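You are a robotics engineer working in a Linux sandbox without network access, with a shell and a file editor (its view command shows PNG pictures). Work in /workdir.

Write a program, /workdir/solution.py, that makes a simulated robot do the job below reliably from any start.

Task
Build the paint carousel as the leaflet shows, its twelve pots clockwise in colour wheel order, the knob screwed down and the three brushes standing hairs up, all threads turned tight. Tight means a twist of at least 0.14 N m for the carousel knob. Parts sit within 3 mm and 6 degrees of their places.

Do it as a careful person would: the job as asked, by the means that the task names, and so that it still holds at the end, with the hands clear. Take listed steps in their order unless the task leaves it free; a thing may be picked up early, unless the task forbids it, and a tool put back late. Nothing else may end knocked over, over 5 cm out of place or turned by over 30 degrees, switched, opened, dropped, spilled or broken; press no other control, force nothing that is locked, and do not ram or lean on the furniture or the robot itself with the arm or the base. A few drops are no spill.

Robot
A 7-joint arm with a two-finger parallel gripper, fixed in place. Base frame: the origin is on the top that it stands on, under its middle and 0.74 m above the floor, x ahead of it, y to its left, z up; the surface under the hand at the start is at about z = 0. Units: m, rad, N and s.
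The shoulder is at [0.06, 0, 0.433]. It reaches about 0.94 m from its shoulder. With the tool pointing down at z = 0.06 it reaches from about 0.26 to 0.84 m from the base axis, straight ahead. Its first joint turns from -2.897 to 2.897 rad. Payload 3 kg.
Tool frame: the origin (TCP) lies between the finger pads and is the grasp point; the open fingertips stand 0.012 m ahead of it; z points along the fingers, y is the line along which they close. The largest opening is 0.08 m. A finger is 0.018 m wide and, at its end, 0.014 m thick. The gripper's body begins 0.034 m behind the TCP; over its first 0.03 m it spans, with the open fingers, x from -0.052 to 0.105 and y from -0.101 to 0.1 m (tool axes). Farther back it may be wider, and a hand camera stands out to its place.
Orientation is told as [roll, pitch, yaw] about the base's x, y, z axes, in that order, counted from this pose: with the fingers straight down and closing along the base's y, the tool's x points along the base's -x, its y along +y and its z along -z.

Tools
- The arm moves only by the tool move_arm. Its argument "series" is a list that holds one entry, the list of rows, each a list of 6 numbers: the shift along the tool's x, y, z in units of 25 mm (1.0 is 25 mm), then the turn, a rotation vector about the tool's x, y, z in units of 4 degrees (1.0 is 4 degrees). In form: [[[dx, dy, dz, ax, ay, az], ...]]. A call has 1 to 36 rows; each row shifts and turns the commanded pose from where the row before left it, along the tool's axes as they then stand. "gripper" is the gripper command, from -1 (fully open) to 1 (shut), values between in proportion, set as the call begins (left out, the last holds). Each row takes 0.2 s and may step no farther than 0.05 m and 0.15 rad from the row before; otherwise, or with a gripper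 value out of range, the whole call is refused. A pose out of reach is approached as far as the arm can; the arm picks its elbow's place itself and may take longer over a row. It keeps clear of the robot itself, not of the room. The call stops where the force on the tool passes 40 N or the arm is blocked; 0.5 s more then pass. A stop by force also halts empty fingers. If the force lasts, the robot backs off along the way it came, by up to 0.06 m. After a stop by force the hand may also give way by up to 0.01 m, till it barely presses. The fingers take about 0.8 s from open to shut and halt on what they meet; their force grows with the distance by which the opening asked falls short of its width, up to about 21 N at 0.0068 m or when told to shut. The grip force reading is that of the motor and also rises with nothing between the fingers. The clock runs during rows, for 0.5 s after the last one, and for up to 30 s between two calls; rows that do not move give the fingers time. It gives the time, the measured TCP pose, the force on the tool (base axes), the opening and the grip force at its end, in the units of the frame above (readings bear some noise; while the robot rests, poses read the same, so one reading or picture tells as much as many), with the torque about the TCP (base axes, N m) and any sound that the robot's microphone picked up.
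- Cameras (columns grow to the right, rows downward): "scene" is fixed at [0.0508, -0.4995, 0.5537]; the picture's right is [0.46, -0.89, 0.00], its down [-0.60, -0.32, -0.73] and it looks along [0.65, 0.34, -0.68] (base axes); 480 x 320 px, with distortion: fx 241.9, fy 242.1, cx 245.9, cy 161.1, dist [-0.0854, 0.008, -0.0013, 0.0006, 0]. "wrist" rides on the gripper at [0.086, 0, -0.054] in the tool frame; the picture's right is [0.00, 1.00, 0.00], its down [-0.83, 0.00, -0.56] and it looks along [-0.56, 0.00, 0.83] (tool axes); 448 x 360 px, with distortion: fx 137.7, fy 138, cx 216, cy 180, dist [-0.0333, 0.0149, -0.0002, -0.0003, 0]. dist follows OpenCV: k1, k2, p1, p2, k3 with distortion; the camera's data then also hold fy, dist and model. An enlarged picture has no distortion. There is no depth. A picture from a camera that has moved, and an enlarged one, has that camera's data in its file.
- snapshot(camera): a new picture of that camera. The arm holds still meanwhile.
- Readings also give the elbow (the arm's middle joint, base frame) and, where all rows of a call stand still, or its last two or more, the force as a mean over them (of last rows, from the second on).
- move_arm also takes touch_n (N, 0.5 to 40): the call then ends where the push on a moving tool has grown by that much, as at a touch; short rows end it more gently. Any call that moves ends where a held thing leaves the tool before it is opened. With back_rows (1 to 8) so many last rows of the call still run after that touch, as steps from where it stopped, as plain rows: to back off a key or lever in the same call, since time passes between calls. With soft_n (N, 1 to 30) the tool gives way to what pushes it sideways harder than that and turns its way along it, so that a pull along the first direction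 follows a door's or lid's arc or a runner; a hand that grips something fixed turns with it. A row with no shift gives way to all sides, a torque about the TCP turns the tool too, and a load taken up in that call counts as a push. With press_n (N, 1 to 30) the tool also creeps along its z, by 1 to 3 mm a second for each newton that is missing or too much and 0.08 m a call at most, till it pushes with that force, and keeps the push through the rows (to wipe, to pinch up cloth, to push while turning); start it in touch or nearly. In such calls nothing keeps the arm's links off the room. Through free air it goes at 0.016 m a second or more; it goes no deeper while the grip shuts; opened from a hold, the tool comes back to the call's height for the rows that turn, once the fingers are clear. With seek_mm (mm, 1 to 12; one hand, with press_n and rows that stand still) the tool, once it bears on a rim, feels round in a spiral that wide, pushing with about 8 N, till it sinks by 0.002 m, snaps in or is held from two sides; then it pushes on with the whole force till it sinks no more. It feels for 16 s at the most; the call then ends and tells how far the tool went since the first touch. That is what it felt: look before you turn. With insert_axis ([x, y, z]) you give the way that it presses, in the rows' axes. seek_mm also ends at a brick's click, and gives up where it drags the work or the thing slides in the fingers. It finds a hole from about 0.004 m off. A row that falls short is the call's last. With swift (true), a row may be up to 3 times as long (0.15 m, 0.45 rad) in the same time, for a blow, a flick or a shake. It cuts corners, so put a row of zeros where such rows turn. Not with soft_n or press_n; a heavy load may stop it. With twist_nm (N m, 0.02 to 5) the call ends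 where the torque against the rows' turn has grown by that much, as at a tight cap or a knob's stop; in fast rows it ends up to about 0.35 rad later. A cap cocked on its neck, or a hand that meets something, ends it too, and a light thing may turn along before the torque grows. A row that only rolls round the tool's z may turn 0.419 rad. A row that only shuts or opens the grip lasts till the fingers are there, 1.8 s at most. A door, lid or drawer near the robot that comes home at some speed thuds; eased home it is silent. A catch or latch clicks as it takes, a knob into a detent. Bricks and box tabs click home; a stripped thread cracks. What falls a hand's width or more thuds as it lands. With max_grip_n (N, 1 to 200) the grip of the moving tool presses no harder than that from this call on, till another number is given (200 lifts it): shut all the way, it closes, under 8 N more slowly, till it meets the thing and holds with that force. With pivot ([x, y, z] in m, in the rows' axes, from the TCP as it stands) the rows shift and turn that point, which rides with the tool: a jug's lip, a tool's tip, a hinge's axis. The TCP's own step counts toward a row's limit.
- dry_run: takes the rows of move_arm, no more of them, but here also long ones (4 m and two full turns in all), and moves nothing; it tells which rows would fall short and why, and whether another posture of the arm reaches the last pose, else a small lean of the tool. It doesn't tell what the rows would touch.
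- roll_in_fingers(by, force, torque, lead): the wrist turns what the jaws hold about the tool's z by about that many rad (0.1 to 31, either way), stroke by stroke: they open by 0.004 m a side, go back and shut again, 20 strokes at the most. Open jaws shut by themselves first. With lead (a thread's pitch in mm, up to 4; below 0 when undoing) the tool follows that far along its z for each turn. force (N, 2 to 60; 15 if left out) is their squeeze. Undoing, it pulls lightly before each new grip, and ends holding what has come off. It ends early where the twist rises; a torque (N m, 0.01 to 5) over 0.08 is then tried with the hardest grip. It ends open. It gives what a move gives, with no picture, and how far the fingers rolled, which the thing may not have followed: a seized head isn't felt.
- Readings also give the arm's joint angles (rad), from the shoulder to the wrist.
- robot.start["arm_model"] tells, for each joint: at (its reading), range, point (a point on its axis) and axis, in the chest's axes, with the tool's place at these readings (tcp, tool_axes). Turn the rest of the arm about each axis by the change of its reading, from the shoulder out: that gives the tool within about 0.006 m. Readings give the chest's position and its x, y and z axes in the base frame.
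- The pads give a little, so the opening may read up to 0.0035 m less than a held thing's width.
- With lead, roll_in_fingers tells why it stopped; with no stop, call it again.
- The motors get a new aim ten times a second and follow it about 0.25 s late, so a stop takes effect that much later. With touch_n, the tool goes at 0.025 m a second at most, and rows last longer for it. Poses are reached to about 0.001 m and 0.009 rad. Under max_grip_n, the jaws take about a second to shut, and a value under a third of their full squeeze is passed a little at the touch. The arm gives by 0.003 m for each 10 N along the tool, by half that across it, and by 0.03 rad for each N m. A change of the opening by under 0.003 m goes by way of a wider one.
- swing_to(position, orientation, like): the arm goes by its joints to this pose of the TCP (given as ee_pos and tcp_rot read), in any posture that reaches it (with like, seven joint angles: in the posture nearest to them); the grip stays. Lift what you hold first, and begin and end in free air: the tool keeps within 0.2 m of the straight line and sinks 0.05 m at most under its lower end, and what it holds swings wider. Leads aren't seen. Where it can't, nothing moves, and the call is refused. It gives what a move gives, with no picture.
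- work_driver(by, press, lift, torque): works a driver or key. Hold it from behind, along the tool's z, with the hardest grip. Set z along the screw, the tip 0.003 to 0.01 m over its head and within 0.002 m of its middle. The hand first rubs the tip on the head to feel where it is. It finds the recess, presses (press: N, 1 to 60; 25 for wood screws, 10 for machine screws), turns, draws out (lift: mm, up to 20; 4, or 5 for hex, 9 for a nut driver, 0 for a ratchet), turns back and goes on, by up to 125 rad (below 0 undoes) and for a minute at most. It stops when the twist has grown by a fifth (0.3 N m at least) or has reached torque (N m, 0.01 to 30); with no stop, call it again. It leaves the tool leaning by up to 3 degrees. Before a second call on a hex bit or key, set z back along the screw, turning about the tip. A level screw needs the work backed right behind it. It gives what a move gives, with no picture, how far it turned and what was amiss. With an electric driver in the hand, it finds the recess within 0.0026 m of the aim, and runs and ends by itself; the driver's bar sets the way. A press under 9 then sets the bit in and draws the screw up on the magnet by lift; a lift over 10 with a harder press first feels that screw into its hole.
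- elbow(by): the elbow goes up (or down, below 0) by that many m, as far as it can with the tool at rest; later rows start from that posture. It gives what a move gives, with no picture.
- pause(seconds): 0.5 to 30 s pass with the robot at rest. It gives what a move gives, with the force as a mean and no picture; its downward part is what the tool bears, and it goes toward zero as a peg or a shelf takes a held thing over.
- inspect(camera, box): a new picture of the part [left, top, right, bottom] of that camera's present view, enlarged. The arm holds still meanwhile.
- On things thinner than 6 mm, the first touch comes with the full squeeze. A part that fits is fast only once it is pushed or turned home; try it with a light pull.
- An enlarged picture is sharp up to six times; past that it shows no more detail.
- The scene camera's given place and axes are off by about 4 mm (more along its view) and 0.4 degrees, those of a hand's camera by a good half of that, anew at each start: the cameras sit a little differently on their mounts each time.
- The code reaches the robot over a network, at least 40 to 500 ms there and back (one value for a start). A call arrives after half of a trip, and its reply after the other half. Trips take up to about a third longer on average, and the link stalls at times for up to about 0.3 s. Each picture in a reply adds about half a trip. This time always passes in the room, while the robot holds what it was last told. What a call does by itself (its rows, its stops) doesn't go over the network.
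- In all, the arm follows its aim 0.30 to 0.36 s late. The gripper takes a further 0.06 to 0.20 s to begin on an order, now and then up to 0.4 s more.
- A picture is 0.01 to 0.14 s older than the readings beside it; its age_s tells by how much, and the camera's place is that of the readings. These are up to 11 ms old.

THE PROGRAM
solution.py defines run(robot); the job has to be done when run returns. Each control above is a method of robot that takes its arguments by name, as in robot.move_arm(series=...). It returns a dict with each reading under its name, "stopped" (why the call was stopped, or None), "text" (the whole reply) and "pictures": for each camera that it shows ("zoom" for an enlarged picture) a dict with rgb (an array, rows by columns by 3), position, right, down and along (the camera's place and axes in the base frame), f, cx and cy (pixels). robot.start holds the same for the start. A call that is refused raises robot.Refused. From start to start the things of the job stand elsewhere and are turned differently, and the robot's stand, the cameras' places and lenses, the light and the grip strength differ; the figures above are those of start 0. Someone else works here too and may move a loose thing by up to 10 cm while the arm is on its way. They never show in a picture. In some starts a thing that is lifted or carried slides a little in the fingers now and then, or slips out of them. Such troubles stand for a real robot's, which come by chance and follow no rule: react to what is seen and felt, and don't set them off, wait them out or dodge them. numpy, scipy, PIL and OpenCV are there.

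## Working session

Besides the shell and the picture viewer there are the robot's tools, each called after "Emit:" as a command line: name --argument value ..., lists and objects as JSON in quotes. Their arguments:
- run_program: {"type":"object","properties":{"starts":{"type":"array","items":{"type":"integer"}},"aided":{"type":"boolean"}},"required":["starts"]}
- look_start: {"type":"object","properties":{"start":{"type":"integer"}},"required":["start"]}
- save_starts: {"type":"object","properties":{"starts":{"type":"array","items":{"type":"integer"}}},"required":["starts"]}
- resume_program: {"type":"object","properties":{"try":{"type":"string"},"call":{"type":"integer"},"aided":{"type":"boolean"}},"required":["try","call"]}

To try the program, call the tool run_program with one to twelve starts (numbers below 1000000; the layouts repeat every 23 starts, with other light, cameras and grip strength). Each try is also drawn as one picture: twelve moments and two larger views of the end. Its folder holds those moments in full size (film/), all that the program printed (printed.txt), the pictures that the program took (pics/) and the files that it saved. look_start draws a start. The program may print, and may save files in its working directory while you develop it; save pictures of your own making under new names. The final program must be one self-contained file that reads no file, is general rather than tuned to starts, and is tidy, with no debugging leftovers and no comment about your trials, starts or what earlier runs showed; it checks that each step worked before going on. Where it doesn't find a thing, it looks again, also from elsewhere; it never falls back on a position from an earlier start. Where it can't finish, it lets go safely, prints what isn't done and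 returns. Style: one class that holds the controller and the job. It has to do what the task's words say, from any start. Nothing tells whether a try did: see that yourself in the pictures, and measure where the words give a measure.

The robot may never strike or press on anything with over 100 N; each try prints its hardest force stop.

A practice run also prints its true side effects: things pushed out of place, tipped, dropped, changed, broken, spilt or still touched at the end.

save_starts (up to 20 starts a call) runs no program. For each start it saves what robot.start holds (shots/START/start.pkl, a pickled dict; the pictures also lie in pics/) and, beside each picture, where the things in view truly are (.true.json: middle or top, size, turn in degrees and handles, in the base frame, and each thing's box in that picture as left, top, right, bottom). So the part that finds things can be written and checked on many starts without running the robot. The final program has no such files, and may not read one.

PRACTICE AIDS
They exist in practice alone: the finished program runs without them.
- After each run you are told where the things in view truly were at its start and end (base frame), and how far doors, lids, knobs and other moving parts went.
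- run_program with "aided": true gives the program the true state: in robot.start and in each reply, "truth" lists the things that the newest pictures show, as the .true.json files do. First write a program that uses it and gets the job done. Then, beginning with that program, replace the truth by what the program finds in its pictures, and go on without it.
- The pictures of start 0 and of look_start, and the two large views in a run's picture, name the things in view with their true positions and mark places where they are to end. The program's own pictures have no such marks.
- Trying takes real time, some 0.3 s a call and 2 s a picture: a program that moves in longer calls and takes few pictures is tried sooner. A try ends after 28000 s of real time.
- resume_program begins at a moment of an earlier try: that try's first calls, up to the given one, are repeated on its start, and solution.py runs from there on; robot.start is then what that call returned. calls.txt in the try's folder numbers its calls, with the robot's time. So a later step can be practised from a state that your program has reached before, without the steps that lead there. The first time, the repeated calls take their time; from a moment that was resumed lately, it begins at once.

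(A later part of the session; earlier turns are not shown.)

View /workdir/view/m.png

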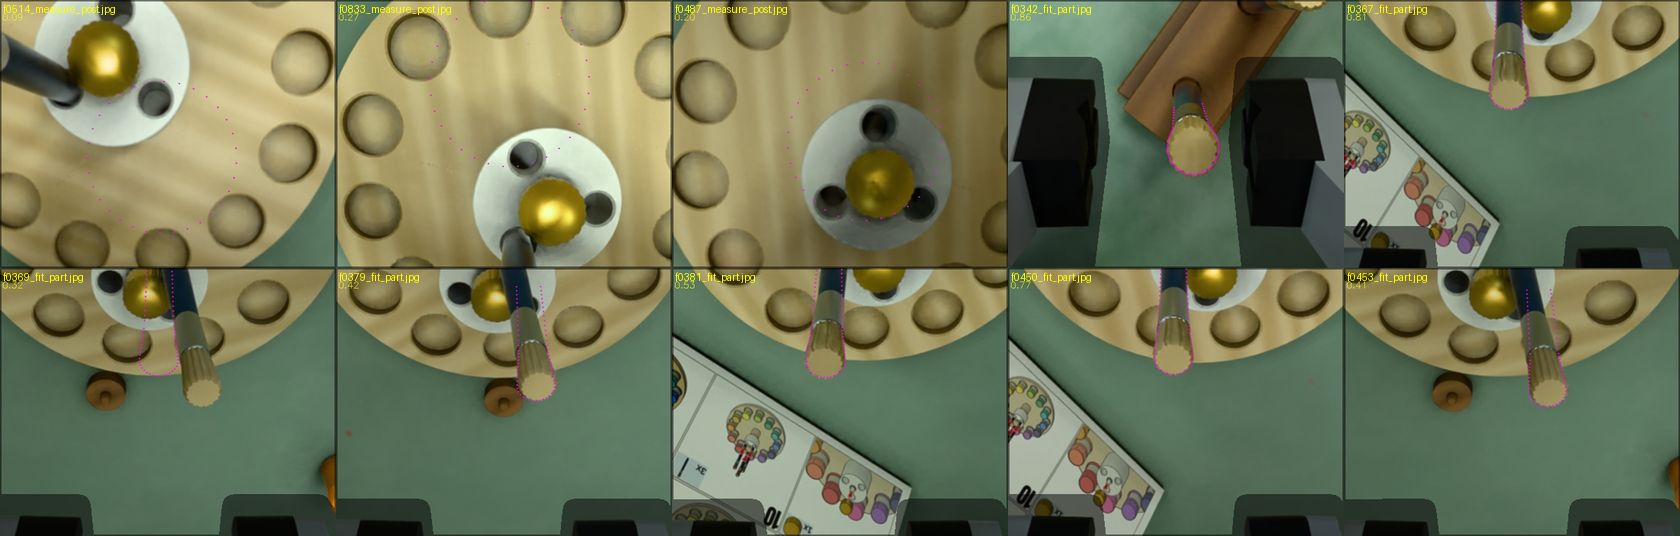

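```bash
cd /workdir; wc -l src/*.py; cat src/10_head.py src/20_geometry.py
```

```text
   93 src/10_head.py
  195 src/20_geometry.py
   31 src/25_class.py
  102 src/27_arm.py
  188 src/30_sight.py
  423 src/40_measure.py
  145 src/45_search.py
  314 src/50_move.py
  311 src/60_job.py
 1802 total
"""Builds the paint carousel from its loose parts, as its leaflet shows.

The wrist camera maps the table and measures each part; a small planner picks
the hand's turn and lean for each grip so that hand and arm stay clear of
everything else.  A pose is [x, y, z, yaw, lean]: the jaws always close along a
level line, and a positive lean lifts the camera's side of the hand.
"""
from types import SimpleNamespace as Record

import cv2
import numpy as np
from scipy.optimize import least_squares, linear_sum_assignment
from scipy.spatial.transform import Rotation

# ---------------------------------------------------------------- the parts

# Colours are ranges of hue, saturation and value, with the table scaled to TABLE_RGB.
WHEEL = {"red": ((-2, 5), (.45, 1), (100, 300)), "coral": ((13, 19), (.45, 1), (115, 340)),
         "orange": ((30, 38), (.5, 1), (120, 340)), "amber": ((45, 53), (.55, 1), (115, 320)),
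         "yellow": ((57, 71), (.5, 1), (125, 350)), "lime": ((79, 86), (.55, 1), (115, 320)),
         "green": ((131, 141), (.5, 1), (75, 210)), "teal": ((172, 181), (.5, 1), (85, 260)),
         "blue": ((211, 219), (.5, 1), (110, 320)), "indigo": ((226, 243), (.28, 1), (45, 160)),
         "violet": ((263, 274), (.38, 1), (90, 270)), "magenta": ((321, 330), (.45, 1), (105, 300))}
TABLE_RGB = np.float32([85, 112, 90])

UPRIGHT = (0, .25, -.25, .45, -.45, .12, -.12, .35, -.35, .58, .72, -.55, .85, 1.0)
LEANING = (.72, .85, .45, .25, 0, -.25, -.45)


def shape(*pieces, marks=(), rest=0., printed=False, **more):
    """A part that is round about its axis, made of convex pieces, each a list of (radius, height).

    marks: circles that show on its end faces; rest: its underside's height in store; printed: its
    top bears letters or holes; face: (radius, height) of the disc seen from above; grip: (radius,
    height) where the jaws take hold; free: the lift that takes it off what it stands on; leans:
    the hand's, best first.
    """
    solids = [(max(piece)[0], piece[0][1], piece[-1][1]) for piece in pieces]
    return Record(pieces=pieces, solids=solids, radius=max(solids)[0], height=solids[-1][2],
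                  marks=marks, rest=rest, printed=printed, **more)


SHAPES = {
    "foot": shape([(.075, 0), (.075, .014)], [(.045, .014), (.02, .022)], [(.005, .022), (.005, .147)],
                  marks=[(.003, .147), (.005, .134)], face=(.075, .012), colour=((175, 420), (0, .7), (0, 85))),
    "washer": shape([(.0258, 0), (.0258, .005)], marks=[(.0062, .005)], rest=.012,
                    face=(.026, .005), colour=((37, 54), (.4, 1), (90, 400)),
                    grip=(.026, .0065), free=.016, leans=LEANING),
    "turntable": shape([(.126, 0), (.126, .013)], [(.018, .013), (.018, .048)],
                       marks=[(.018, .048), (.0057, .048)],
                       face=(.126, .013), colour=((30, 56), (.25, .65), (85, 400)),
                       grip=(.018, .036), free=.006, leans=LEANING),
    "pot": shape([(.0138, 0), (.0164, .0023), (.0166, .0345)], [(.0171, .0345), (.0171, .0439), (.0161, .046)],
                 printed=True, face=(.017, .046), colour=None, grip=(.017, .038), free=.008, leans=UPRIGHT),
    "sleeve": shape([(.0119, 0), (.0119, .0195), (.0115, .02)],
                    face=(.012, .02), colour=((0, 360), (0, .6), (0, 60)),
                    grip=(.012, .016), free=.008, leans=LEANING),
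    "block": shape([(.02887, 0), (.02887, .04)], printed=True,
                   face=(.029, .04), colour=((0, 360), (0, .2), (140, 400)),
                   grip=(.029, .03), free=.008, leans=LEANING),
    "knob": shape([(.0072, 0), (.0072, .0044)],
                  [(.0119, .0044), (.0119, .015), (.0096, .0179), (.0047, .0202)], marks=[(.0072, 0)],
                  face=(.012, .015), colour=((38, 58), (.55, 1), (60, 400)),
                  grip=(.012, .0155), free=.008, leans=UPRIGHT),
    "brush": shape([(.0048, 0), (.005, .13)], [(.005, .13), (.006, .15)], rest=.005,
                   face=(.006, .15), colour=((28, 55), (.2, .65), (110, 400)),
                   grip=(.005, .1), free=.04, leans=(.76, 1.25, -1.0, 1.45)),
}
HANDLE = Record(length=.1, colour=((190, 220), (.5, 1), (25, 200)))
RACK = Record(half=(.072, .026), top=.035, pitch=.048, colour=((8, 40), (.35, 1), (25, 135)))
PEG = Record(radius=.016, top=.019)
LEAFLET = Record(width=.424, run=.15, top=.268, depth=.19, thick=.006, prop=.12)
POST = Record(top=.147, shoulder=.134, lead_mm=1.25, tight=.14)
POCKETS = Record(ring=.1, radius=.0174, rim=.04, floor=.031)
BRUSH_HOLES = Record(ring=.0195, radius=.0068, rim=.135, floor=.1)
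# Height of each part's underside on the finished post.
SEATS = {"washer": .022, "turntable": .027, "sleeve": .075, "block": .095, "knob": .136}

# ---------------------------------------------------------------- the robot

TOOL_DOWN = np.diag([-1., 1., -1.])
CAMERA = np.array([.086, 0, -.054])
CAMERA_AXES = np.array([[0, 1, 0], [-.8267, 0, -.5625], [-.5625, 0, .8267]])
WAIST = np.array([.06, 0.])
STAND = Record(low=(-.195, -.128, .072), high=(.147, .217, .101))
STAND_COLUMNS = [(.06, 0, .09, .1, .55), (-.02, 0, .1, .1, .2), (-.16, .17, .04, .1, 1.2),
                 (0, .03, .11, 0, .1)]
# Balls that cover the forearm: back from the wrist, aside along its axis, radius.
FOREARM = [(0, -.015, .052), (0, .03, .054), (0, .08, .054), (.06, .09, .04), (.11, .08, .038),
           (.16, .05, .05), (.21, .01, .062), (.29, 0, .07)]
JAW_SPAN = .08
MIN_GAP = .003
MAX_TRIES = 12


# ---------------------------------------------------------------- geometry

def wrap(angle):
    return (angle + np.pi) % (2 * np.pi) - np.pi


def heading(angle):
    return np.stack([np.cos(angle), np.sin(angle)], -1)


def bearing(xy):
    """Direction of a place as seen from the arm's first joint."""
    return np.arctan2(xy[..., 1] - WAIST[1], xy[..., 0] - WAIST[0])


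def tool_axes(yaw, lean):
    """The tool's axes as columns; works on arrays too."""
    cy, sy, cl, sl = np.broadcast_arrays(np.cos(yaw), np.sin(yaw), np.cos(lean), np.sin(lean))
    rows = [[-cy * cl, -sy, -cy * sl], [-sy * cl, cy, -sy * sl], [sl, 0 * sl, -cl]]
    return np.stack([np.stack(row, -1) for row in rows], -2)


def circle(centre, radius, angles):
    return np.asarray(centre) + np.c_[radius * heading(angles), 0 * angles]


def turn_z(angle):
    return Rotation.from_rotvec([0, 0, angle]).as_matrix()


def stance(form, xy, z, tilt=0., facing=0.):
    """Turn and shift of a part with its middle over xy, its lowest point at z and its top tilted toward facing."""
    turn = Rotation.from_euler("yz", [tilt, facing]).as_matrix()
    lowest = min(height * np.cos(tilt) - radius * abs(np.sin(tilt))
                 for piece in form.pieces for radius, height in piece)
    return turn, np.r_[xy - turn[:2, 2] * form.height / 2, z - lowest]


def part_frame(part):
    return stance(part.shape, part.xy, part.z, part.tilt, part.facing)


def skin(form):
    """Points on a part's surface, in its own frame."""
    return np.vstack([circle([0, 0, z], radius, np.linspace(0, 2 * np.pi, int(8 + 500 * radius), endpoint=False))
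                      for radius, z0, z1 in form.solids for z in np.linspace(z0, z1, int(2 + 60 * (z1 - z0)))])


def grip_poses(form, hold, xy, z, yaws):
    """The hand's poses, one for each yaw, when it holds a part that is at this place.

    A hold has the TCP's offset in the part's frame, the hand's lean at which the part is upright,
    the tilt that the part has, or is to have, toward the hand's yaw, and how far the closing jaws
    are to sweep the part along their line.
    """
    turn, shift = stance(form, np.zeros(2), z, hold.tilt)
    ahead, aside, height = shift + turn @ hold.offset + [0, hold.sweep, 0]
    yaws = np.atleast_1d(yaws)
    return np.c_[xy + ahead * heading(yaws) + aside * heading(yaws + np.pi / 2),
                 height + 0 * yaws, yaws, hold.lean + hold.tilt + 0 * yaws]


def changed(record, **changes):
    return Record(**{**vars(record), **changes})


def box_skin(low, high, step=.012):
    """Points on the faces of a box."""
    grid = np.meshgrid(*[np.linspace(a, b, max(2, int(np.ceil((b - a) / step)) + 1))
                         for a, b in zip(low, high)])
    points = np.stack(grid, -1).reshape(-1, 3)
    return points[(np.isclose(points, low) | np.isclose(points, high)).any(1)]


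def box_planes(centre, angle, half, bottom, top):
    """An upright box as rows (normal, offset); inside, normal . p - offset < 0."""
    planes = [[0, 0, 1, top], [0, 0, -1, -bottom]]
    for k in range(4):
        normal = heading(angle + k * np.pi / 2)
        planes.append([*normal, 0, normal @ centre + half[k % 2]])
    return np.array(planes, float)


def leaflet_blocks(sheet):
    """The leaflet's leaning board, the prop behind it and the plate under it, as rows of planes."""
    slope = np.r_[-sheet.back * LEAFLET.top, LEAFLET.run] / np.hypot(LEAFLET.top, LEAFLET.run)
    face = np.r_[slope, slope[:2] @ sheet.middle]
    board, prop, plate = (
        box_planes(sheet.middle + sheet.back * LEAFLET.depth / 2, np.arctan2(*sheet.back[::-1]),
                   (LEAFLET.depth / 2, half), 0, top)
        for half, top in ((sheet.half, LEAFLET.top), (LEAFLET.prop, LEAFLET.top), (sheet.half, LEAFLET.thick)))
    return [np.vstack([board, face, -face + [0, 0, 0, LEAFLET.thick]]), np.vstack([prop, face]), plate]


def finger_points(opening):
    one = np.array([[x, opening / 2 + y, z] for z, thick in ((.012, .014), (0, .016), (-.011, .018),
                                                            (-.022, .024), (-.034, .028))
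                    for x in (-.0095, 0, .0095) for y in (0, thick)])
    return np.vstack([one, one * [1, -1, 1]])


def hand_points():
    """The skin of the hand without its fingers, in the tool frame."""
    body = box_skin((-.02, -.102, -.105), (.02, .102, -.034))
    body[:, 0] *= 1 + (-.034 - body[:, 2]) * 7.5
    camera = box_skin((-.0135,) * 3, (.0135,) * 3, .014) @ CAMERA_AXES + [.0925, 0, -.062]
    stalk = np.vstack([np.linspace([.033, y, -.084], [.078, y, -.063], 6) for y in (-.006, .006)])
    flange = [circle([0, 0, z], .046, np.arange(16) * np.pi / 8) for z in (-.103, -.125, -.15)]
    return np.vstack([body, camera, stalk, *flange,
                      box_skin((-.052, -.018, -.082), (-.03, .018, -.039)),
                      box_skin((-.032, -.092, -.142), (.032, -.04, -.1), .03),
                      box_skin((-.007, .04, -.127), (.007, .106, -.1), .03)])


HAND = hand_points()


# ---------------------------------------------------------------- pictures

def colour_match(hsv, colour):
    """How well each pixel fits the given hue, saturation and value ranges, 0 to 1."""
    (h0, h1), (s0, s1), (v0, v1) = colour
    hue = np.abs((hsv[..., 0] - (h0 + h1) / 2 + 180) % 360 - 180) - (h1 - h0) / 2
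    if s0 == 0:
        hue = np.minimum(hue, (hsv[..., 1] - .12) * 140)
    saturation = np.maximum(s0 - hsv[..., 1], hsv[..., 1] - s1)
    value = np.maximum(v0 - hsv[..., 2], hsv[..., 2] - v1)
    return (np.clip(1 - hue / 14, 0, 1) * np.clip(1 - saturation / .12, 0, 1)
            * np.clip(1 - value / 25, 0, 1)).astype(np.float32)


def is_table(rgb):
    red, green, blue = np.moveaxis(np.log(rgb), -1, 0)
    return (green - red > .14) & (2 * green - red - blue > .36) & (green > np.log(40))


def disc_response(match, radius, cell):
    """High where a disc of this radius matches and the ring around it does not."""
    reach = int(np.ceil((radius * 1.1 + .011) / cell))
    distance = np.hypot(*np.mgrid[-reach:reach + 1, -reach:reach + 1]) * cell
    inside = distance <= radius - .001
    ring = (distance >= radius * 1.1 + .002) & (distance <= radius * 1.1 + .011)
    return cv2.filter2D(match, -1, np.float32(inside / inside.sum() - ring / ring.sum()))


def peaks(response, count, spacing):
    """The (column, row) of the highest separate peaks."""
    response, found = response.copy(), []
    for _ in range(count):
        found.append(cv2.minMaxLoc(response)[3])
        cv2.circle(response, found[-1], int(spacing), -1., -1)
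    return found


def outline(form, eye):
    """Points and tangents of a part's edges as they show from eye, all in the part's own frame."""
    ahead = np.array([0, 0, form.height / 2]) - eye
    across = np.linalg.svd(ahead[None])[2][1:]

    def flat(points):
        return np.float32((points - eye) @ across.T / ((points - eye) @ ahead)[:, None])

    hulls, edges = [], []
    for piece in form.pieces:
        rings = np.vstack([circle([0, 0, z], radius, np.arange(96) * np.pi / 48) for radius, z in piece])
        hulls.append(rings[cv2.convexHull(flat(rings), returnPoints=False)[:, 0]])
    loops = [np.vstack([hull, hull[:1]]) for hull in hulls]
    lengths = [np.r_[0, np.cumsum(np.linalg.norm(np.diff(flat(loop), axis=0), axis=1))] for loop in loops]
    spacing = max(length[-1] for length in lengths) / 96
    for loop, length, hull in zip(loops, lengths, hulls):
        stations = np.arange(spacing / 2, length[-1], spacing)
        points = np.stack([np.interp(stations, length, column) for column in loop.T], 1)
        tangents = np.diff(loop, axis=0)[np.searchsorted(length, stations) - 1]
        shown = np.ones(len(points), bool)
        for other in [flat(other) for other in hulls if other is not hull]:
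            shown &= np.array([cv2.pointPolygonTest(other, point, False) < 0 for point in flat(points).tolist()], bool)
        edges.append((points[shown], tangents[shown] / np.linalg.norm(tangents[shown], axis=1, keepdims=True)))
    edges += [ring_outline([[0, 0, z]], radius) for radius, z in form.marks
              if (eye[2] - z) * np.sign(z - 1e-4) > .4 * np.linalg.norm(ahead)]
    return joined(*edges)


def ring_outline(centres, radius):
    """Points and tangents of level circles about these centres."""
    angles = np.arange(32) * np.pi / 16
    return (np.vstack([circle(centre, radius, angles) for centre in centres]),
            np.tile(circle([0, 0, 0], 1, angles + np.pi / 2), (len(centres), 1)))


def joined(*outlines):
    return tuple(np.vstack(column) for column in zip(*outlines))
```

```bash
cd /workdir; cat src/25_class.py src/27_arm.py src/30_sight.py
```

```text
class CarouselBuilder:
    """The controller and the job.  A step that fails raises RuntimeError."""

    def __init__(self, robot):
        self.robot = robot
        self.model = {key: np.array(value, float) for key, value in robot.start["arm_model"].items()}
        self.chest = np.array(robot.start["chest position"])
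        self.optics = {key: robot.start["pictures"]["wrist"][key] for key in ("f", "cx", "cy")}
        self.lens = np.zeros(6)
        self.tint = self.leaflet = self.rack = self.held = self.hold = self.pockets = self.holes = None
        self.walls, self.reserved, self.way_back, self.twist = [], [], [], 0.
        self.gain = np.ones(3, np.float32)
        self.parts = {}
        for name in ("foot", "washer", "turntable", *WHEEL, "sleeve", "block", "knob",
                     "brush 1", "brush 2", "brush 3"):
            kind = "pot" if name in WHEEL else name.split()[0]
            form = SHAPES[kind]
            self.parts[name] = Record(name=name, kind=kind, shape=form, colour=WHEEL.get(name, form.colour),
                                      state="lost", xy=None, z=form.rest, tilt=0., facing=0., home=None,
                                      handled=False, sought=False, tries=0)
        self.foot = self.parts["foot"]
        self.pots = [self.parts[name] for name in WHEEL]
        self.brushes = [part for part in self.parts.values() if part.kind == "brush"]
        self.read(robot.start)

    def standing(self):
        """The parts that stand about on the table, the foot and the brushes apart."""
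        return [part for part in self.parts.values()
                if part.state == "loose" and not part.tilt and part.kind not in ("foot", "brush")]

    # ------------------------------------------------------------ the arm and what it must miss

    def forward(self, joints):
        """For rows of joint angles: the tool's place and axes, and each joint's point and axis."""
        model, count = self.model, len(joints)
        turn, shift = np.tile(np.eye(3), (count, 1, 1)), np.tile(self.chest, (count, 1))
        points, axes = [], []
        for k, (point, axis) in enumerate(zip(model["point"], model["axis"])):
            points.append(turn @ point + shift)
            axes.append(turn @ axis)
            turn = turn @ Rotation.from_rotvec(np.outer(joints[:, k] - model["at"][k], axis)).as_matrix()
            shift = points[-1] - turn @ point
        return turn @ model["tcp"] + shift, turn @ model["tool_axes"].T, np.stack(points, 1), np.stack(axes, 1)

    def inverse(self, poses):
        """Joint angles with the elbow high, and whether they reach each pose."""
        goal, side = tool_axes(poses[:, 3], poses[:, 4]), bearing(poses)
        joints = np.tile([0, .4, 0, 2.0, 0, .7, 0], (len(poses), 1))
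        joints[:, 0], joints[:, 6] = side, side - poses[:, 3]
        low, high = self.model["range"].T + [[.06], [-.06]]
        for step in range(45):
            tcp, tool, points, axes = self.forward(joints)
            twist = Rotation.from_matrix(goal @ tool.transpose(0, 2, 1)).as_rotvec()
            error = np.c_[poses[:, :3] - tcp, .3 * twist]
            jacobian = np.concatenate([np.cross(axes, tcp[:, None] - points), .3 * axes], 2)
            pull = np.array([0, 0, 1, 0, .02, 0, 0]) * (2e-3 if step < 33 else 0)
            normal = jacobian @ jacobian.transpose(0, 2, 1) + np.diag(pull + (2e-3 if step < 15 else 2e-4))
            change = np.linalg.solve(normal, jacobian @ error[..., None] - (pull * joints)[..., None])[..., 0]
            joints = np.clip(joints + np.clip(change, -.3, .3), low, high)
        return joints, np.linalg.norm(error, axis=1) < .001

    def obstacles(self, skip=()):
        """Upright cylinders (x, y, radius, bottom, top) and convex blocks (rows of planes)."""
        low, high = np.array(STAND.low), np.array(STAND.high)
        cylinders = STAND_COLUMNS + self.reserved
        blocks = [box_planes((low + high)[:2] / 2, 0, (high - low)[:2] / 2, low[2], high[2])]
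        for part in self.parts.values():
            if part.state == "held" or part.xy is None or part.name in skip:
                continue
            if part.tilt:
                turn, shift = part_frame(part)
                planes = box_planes(np.zeros(2), 0, [part.shape.radius] * 2, 0, part.shape.height)
                normals = planes[:, :3] @ turn.T
                blocks.append(np.c_[normals, planes[:, 3] + normals @ shift])
            else:
                cylinders += [(*part.xy, r, part.z + z0, part.z + z1) for r, z0, z1 in part.shape.solids]
        if self.parts["washer"].home is not None:
            cylinders.append((*self.parts["washer"].home, PEG.radius, 0, PEG.top))
        if self.rack:
            blocks.append(box_planes(self.rack.xy, self.rack.angle, RACK.half, 0, RACK.top))
        if self.leaflet:
            blocks += leaflet_blocks(self.leaflet)
        return cylinders, blocks + [-wall[None] for wall in self.walls]

    def gaps(self, points, radii=0., skip=()):
        """For each row of points, its distance from each obstacle, up to 0.05."""
        cylinders, blocks = self.obstacles(skip)
        points = points.astype(np.float32)
        radii = np.broadcast_to(np.float32(radii), points.shape[1:2])
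        low, high = points.min(0) - radii[:, None] - .05, points.max(0) + radii[:, None] + .05
        result = np.full((len(points), len(cylinders) + len(blocks)), .05)
        for k, (x, y, radius, bottom, top) in enumerate(cylinders):
            near = ((low < [x + radius, y + radius, top]) & (high > [x - radius, y - radius, bottom])).all(1)
            if near.any():
                p = points[:, near]
                across = np.hypot(p[..., 0] - x, p[..., 1] - y) - radius
                along = np.maximum(bottom - p[..., 2], p[..., 2] - top)
                distance = np.where((across > 0) & (along > 0), np.hypot(across, along),
                                    np.maximum(across, along))
                result[:, k] = (distance - radii[near]).min(1)
        for k, planes in enumerate(blocks, len(cylinders)):
            distance = np.max([points @ plane[:3] - plane[3] for plane in np.float32(planes)], 0)
            result[:, k] = (distance - radii).min(1)
        return np.minimum(result, .05)

    def hand_gaps(self, tcp, tool, opening, load=None, skip=()):
        """Distances of the hand, and of what it holds, from each obstacle and the table."""
        local = np.vstack([HAND, finger_points(opening)] + ([] if load is None else [load]))
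        points = local @ tool.transpose(0, 2, 1) + tcp[:, None]
        return np.c_[self.gaps(points, skip=skip), points[:, :len(HAND), 2].min(1).clip(max=.05)]

    def pose_gaps(self, poses, opening, load=None, skip=()):
        return self.hand_gaps(poses[:, :3], tool_axes(poses[:, 3], poses[:, 4]), opening, load, skip)

    def arm_gaps(self, joints):
        """Distances of forearm and wrist from each obstacle and the table."""
        _, _, points, axes = self.forward(joints)
        elbow, wrist, last, along, side = points[:, 3], points[:, 5], points[:, 6], axes[:, 4], axes[:, 5]
        last = last + axes[:, 6] * np.sum((wrist - last) * axes[:, 6], 1, keepdims=True)
        balls = [(elbow, .085), (last, .05), (last + .05 * axes[:, 6], .048), (last - .04 * axes[:, 6], .05)]
        balls += [(wrist - back * along + aside * side, radius) for back, aside, radius in FOREARM]
        centres, radii = np.stack([ball[0] for ball in balls], 1), np.array([ball[1] for ball in balls])
        return np.c_[self.gaps(centres, radii), (centres[..., 2] - radii).min(1).clip(max=.05)]

    @staticmethod
    def load_points(part, hold):
        """The skin of a part in the tool frame, held as given."""
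        return (skin(part.shape) - hold.offset) @ tool_axes(0., hold.lean)

    def load(self):
        return self.load_points(self.held, self.hold) if self.held else None

    # ------------------------------------------------------------ seeing

    def make_view(self, picture):
        """A picture with its colours set by the table's, and what the hand hides in it."""
        rgb = picture["rgb"].astype(np.float32) + 1
        self.balance(rgb)
        axes = np.array([picture["right"], picture["down"], picture["along"]])
        view = Record(rgb=cv2.GaussianBlur(rgb * self.gain, (0, 0), .8), f=picture["f"],
                      centre=np.array([picture["cx"], picture["cy"]]),
                      position=np.array(picture["position"]),
                      axes=Rotation.from_matrix(axes).as_matrix())
        view.clear = np.zeros(rgb.shape[:2], np.uint8)
        view.clear[2:-2, 2:-2] = 1
        view.clear[np.arange(len(rgb)) > view.centre[1] + .72 * view.f] = 0
        tool = view.axes.T @ CAMERA_AXES
        fingers = (finger_points(self.opening) - CAMERA) @ tool.T + view.position
        for finger in np.split(fingers, 2):
            self.hide(view, finger, .0015 if self.lens.any() else .007)
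        return view

    def balance(self, rgb):
        """Follows the camera's exposure and cast by the colour of the green table."""
        pixels = rgb[::4, ::4].reshape(-1, 3)
        pixels = pixels[(pixels[:, 1] > 25) & (pixels.max(1) < 250)]
        tint = np.log(pixels[:, [0, 2]] / pixels[:, 1:2])
        if self.tint is None:
            green = tint[(tint[:, 0] < -.08) & (tint[:, 1] < 0) & (tint[:, 0] > -.7)]
            self.tint = np.median(green, 0)
        guess = self.tint
        for _ in range(3):
            table = np.linalg.norm(tint - guess, axis=1) < .1
            if table.sum() < rgb.size / 48 * .04:
                return
            guess = np.median(tint[table], 0)
        if np.linalg.norm(guess - self.tint) < .15:
            self.gain = TABLE_RGB / np.median(pixels[table], 0)

    def hide(self, view, points, margin=0.):
        """Marks the outline of these points as hidden in a view."""
        eye, axes = self.eye(view)
        depth = (points - eye) @ axes[2]
        if depth.min() > .005:
            hull = cv2.convexHull(np.int32(np.clip(self.project(view, points), -5000, 5000)))
            cv2.fillConvexPoly(view.clear, hull, 0)
            cv2.polylines(view.clear, [hull], True, 0, 1 + int(2 * margin * view.f / depth.mean()))

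    def eye(self, view, lens=None):
        """A view's true place and axes, given the camera's offset on its mount."""
        lens = self.lens if lens is None else lens
        return (view.position + lens[:3] @ view.axes,
                Rotation.from_rotvec(lens[3:]).as_matrix() @ view.axes)

    def project(self, view, points, lens=None):
        eye, axes = self.eye(view, lens)
        local = (points - eye) @ axes.T
        return local[..., :2] / np.maximum(local[..., 2:], 1e-3) * view.f + view.centre

    def chart(self, views, height, low, high, cell):
        """The views laid together on a level plane, as hue, saturation and value."""
        size = tuple(int(n) for n in np.ceil((np.asarray(high) - low) / cell))
        x, y = np.meshgrid(*[np.float32(low[k] + cell * np.arange(size[k])) for k in (0, 1)])
        total, weights = np.zeros(x.shape + (3,), np.float32), np.zeros_like(x)
        for view in views:
            eye, axes = self.eye(view)
            pinhole = np.array([[view.f, 0, view.centre[0]], [0, view.f, view.centre[1]], [0, 0, 1]])
            plane = axes @ np.c_[[cell, 0, 0], [0, cell, 0], np.r_[low, height] - eye]
            laid = cv2.warpPerspective(np.dstack([view.rgb, np.float32(view.clear)]), pinhole @ plane,
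                                       size, flags=cv2.INTER_LINEAR | cv2.WARP_INVERSE_MAP)
            dx, dy, dz = x - eye[0], y - eye[1], height - eye[2]
            ahead = dx * axes[2, 0] + dy * axes[2, 1] + dz * axes[2, 2] > 0
            weight = np.float32((laid[..., 3] > .99) * ahead * (view.f / (dx**2 + dy**2 + dz**2))**2)
            total += laid[..., :3] * weight[..., None]
            weights += weight
        seen = weights > 0
        rgb = np.where(seen[..., None], total / np.maximum(weights, 1e-6)[..., None], TABLE_RGB)
        return Record(rgb=rgb, hsv=cv2.cvtColor(rgb, cv2.COLOR_RGB2HSV), seen=seen, xy=np.dstack([x, y]))

    def map_room(self, views):
        """Finds the table's edges and the leaflet; walls stand at the edges behind it and to its left."""
        chart = self.chart(views, 0, (-.7, -1.2), (1.3, 1.2), .004)
        green = cv2.morphologyEx(np.uint8(is_table(chart.rgb) & chart.seen), cv2.MORPH_OPEN, np.ones((7, 7)))
        _, labels, stats, _ = cv2.connectedComponentsWithStats(green)
        points = chart.xy[labels == 1 + np.argmax(stats[1:, cv2.CC_STAT_AREA])]
        centre, size, angle = cv2.minAreaRect(points)
        self.table = box_planes(np.array(centre), np.radians(angle), np.array(size) / 2, 0, 0)[2:]
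        self.bounds = points.min(0) - .02, points.max(0) + .02
        paper = colour_match(chart.hsv, ((0, 360), (0, .17), (125, 400))) * self.on_table(chart.xy, .02)
        paper = cv2.morphologyEx(np.uint8(paper > .5), cv2.MORPH_CLOSE, np.ones((5, 5)))
        paper = cv2.morphologyEx(paper, cv2.MORPH_OPEN, np.ones((3, 3)))
        _, labels, stats, _ = cv2.connectedComponentsWithStats(paper)
        sheet = chart.xy[labels == 1 + np.argmax(stats[1:, cv2.CC_STAT_AREA])]
        long_sides = self.table[int(size[0] > size[1])::2]
        rear = min(long_sides, key=lambda edge: edge[3] - edge[:2] @ sheet.mean(0))
        back, along = rear[:2], np.array([-rear[1], rear[0]])
        depth = sheet @ back
        front = np.percentile(depth, .5)
        ends = np.percentile(sheet[depth < front + .03] @ along, [.5, 99.5])
        self.leaflet = Record(middle=back * front + along * ends.mean(), back=back, along=along,
                              half=(LEAFLET.width + abs(LEAFLET.width - np.ptp(ends))) / 2)
        side = max(self.table, key=lambda edge: edge[:2] @ along)
        self.walls = [edge + [0, 0, 0, .002] for edge in (rear, side)]

    def on_table(self, xy, margin=0.):
        return (xy @ self.table[:, :2].T - self.table[:, 3] < -margin).all(-1)

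    def open_ground(self, xy):
        """Where on the table a loose thing can be."""
        offset = xy - self.leaflet.middle
        behind = ((offset @ self.leaflet.back > -.005)
                  & (np.abs(offset @ self.leaflet.along) < self.leaflet.half))
        under = ((xy > np.add(STAND.low[:2], .003)) & (xy < np.subtract(STAND.high[:2], .003))).all(-1)
        return self.on_table(xy, .005) & ~behind & ~under

    def find_rack(self, views):
        """Finds the brush rack, and with it the brushes that have not left it."""
        cell = .003
        chart = self.chart(views, RACK.top, *self.bounds, cell)
        match = colour_match(chart.hsv, RACK.colour)
        ground, best = self.open_ground(chart.xy), (0, None, None)
        grid = np.stack(np.meshgrid(*[np.arange(-32, 33) * cell] * 2), -1)
        for angle in np.radians(np.arange(0, 180, 4)):
            local = np.abs(grid @ np.c_[heading(angle), heading(angle + np.pi / 2)])
            inside = (local < [.066, .017]).all(-1)
            around = (local < [.088, .042]).all(-1) & (local > [.072, .027]).any(-1)
            kernel = np.float32(inside / inside.sum() - around / around.sum())
            _, score, _, (i, j) = cv2.minMaxLoc(cv2.filter2D(match, -1, kernel) * ground)
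            if score > best[0]:
                best = score, chart.xy[j, i].astype(float), angle
        score, xy, angle = best
        if score < .4 or self.rack and np.linalg.norm(xy - self.rack.xy) < .01:
            return
        if self.rack:
            angle = self.rack.angle + wrap(2 * (angle - self.rack.angle)) / 2
        self.rack = Record(xy=xy, angle=angle)
        for k, brush in enumerate(self.brushes):
            brush.home = xy + (k - 1) * RACK.pitch * heading(angle)
            if not brush.handled:
                brush.xy, brush.state = brush.home, "loose"

    def find_parts(self, views, parts, bounds=None, least=.25):
        """Shares the discs seen in these views out among standing parts: {name: xy} of those that show."""
        if not parts:
            return {}
        cell, charts, responses = .002, {}, []
        for part in parts:
            radius, height = part.shape.face
            height += part.z
            if height not in charts:
                charts[height] = self.chart(views, height, *(bounds or self.bounds), cell)
            chart = charts[height]
            responses.append(disc_response(colour_match(chart.hsv, part.colour), radius, cell))
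        ground = self.open_ground(chart.xy)
        if self.rack:
            rack = box_planes(self.rack.xy, self.rack.angle, RACK.half, 0, 0)[2:]
            ground &= (chart.xy @ rack[:, :2].T - rack[:, 3]).max(-1) > .004
        known = ("loose",) if parts[0].state == "mounted" else ("loose", "mounted")
        for other in self.parts.values():
            if other.state in known and all(other is not part for part in parts):
                ground &= np.linalg.norm(chart.xy - other.xy, axis=-1) > other.shape.face[0] + .005
        responses = np.array(responses) * ground
        spots = peaks(responses.max(0), len(parts) + 8, .034 / cell)
        spots = [(slice(max(j - 5, 0), j + 6), slice(max(i - 5, 0), i + 6)) for i, j in spots]
        scores = np.array([[response[spot].max() for spot in spots] for response in responses])
        found = {}
        for k, n in zip(*linear_sum_assignment(-scores)):
            if scores[k, n] > least:
                best = np.argmax(responses[k][spots[n]])
                found[parts[k].name] = chart.xy[spots[n]].reshape(-1, 2)[best].astype(float)
        return found

    def blobs(self, views, part, height, bounds, cell=.002):
        """Middles and long directions of the patches that have a part's colour, the likeliest first."""
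        chart, form = self.chart(views, height, *bounds, cell), part.shape
        colour = HANDLE.colour if part.kind == "brush" else part.colour
        mask = np.uint8((colour_match(chart.hsv, colour) > .5) & self.on_table(chart.xy))
        mask = cv2.morphologyEx(mask, cv2.MORPH_OPEN, np.ones((int(.004 / cell) | 1,) * 2))
        gap = int(min(form.height / 2, .024) / cell) | 1
        count, labels = cv2.connectedComponents(cv2.morphologyEx(mask, cv2.MORPH_CLOSE, np.ones((gap, gap))))
        found = []
        for label in range(1, count):
            points = chart.xy[labels == label].astype(float)
            share = len(points) * cell**2 / (form.radius * max(1.4 * form.height, 3 * form.radius))
            if .2 < share < 6:
                middle, long_axis = points.mean(0), np.linalg.eigh(np.cov(points.T))[1][:, 1]
                cost = abs(np.log(share)) + (0 if part.xy is None else 3 * np.linalg.norm(middle - part.xy))
                found.append(Record(xy=middle, angle=np.arctan2(*long_axis[::-1]), cost=cost))
        return sorted(found, key=lambda blob: blob.cost)
```

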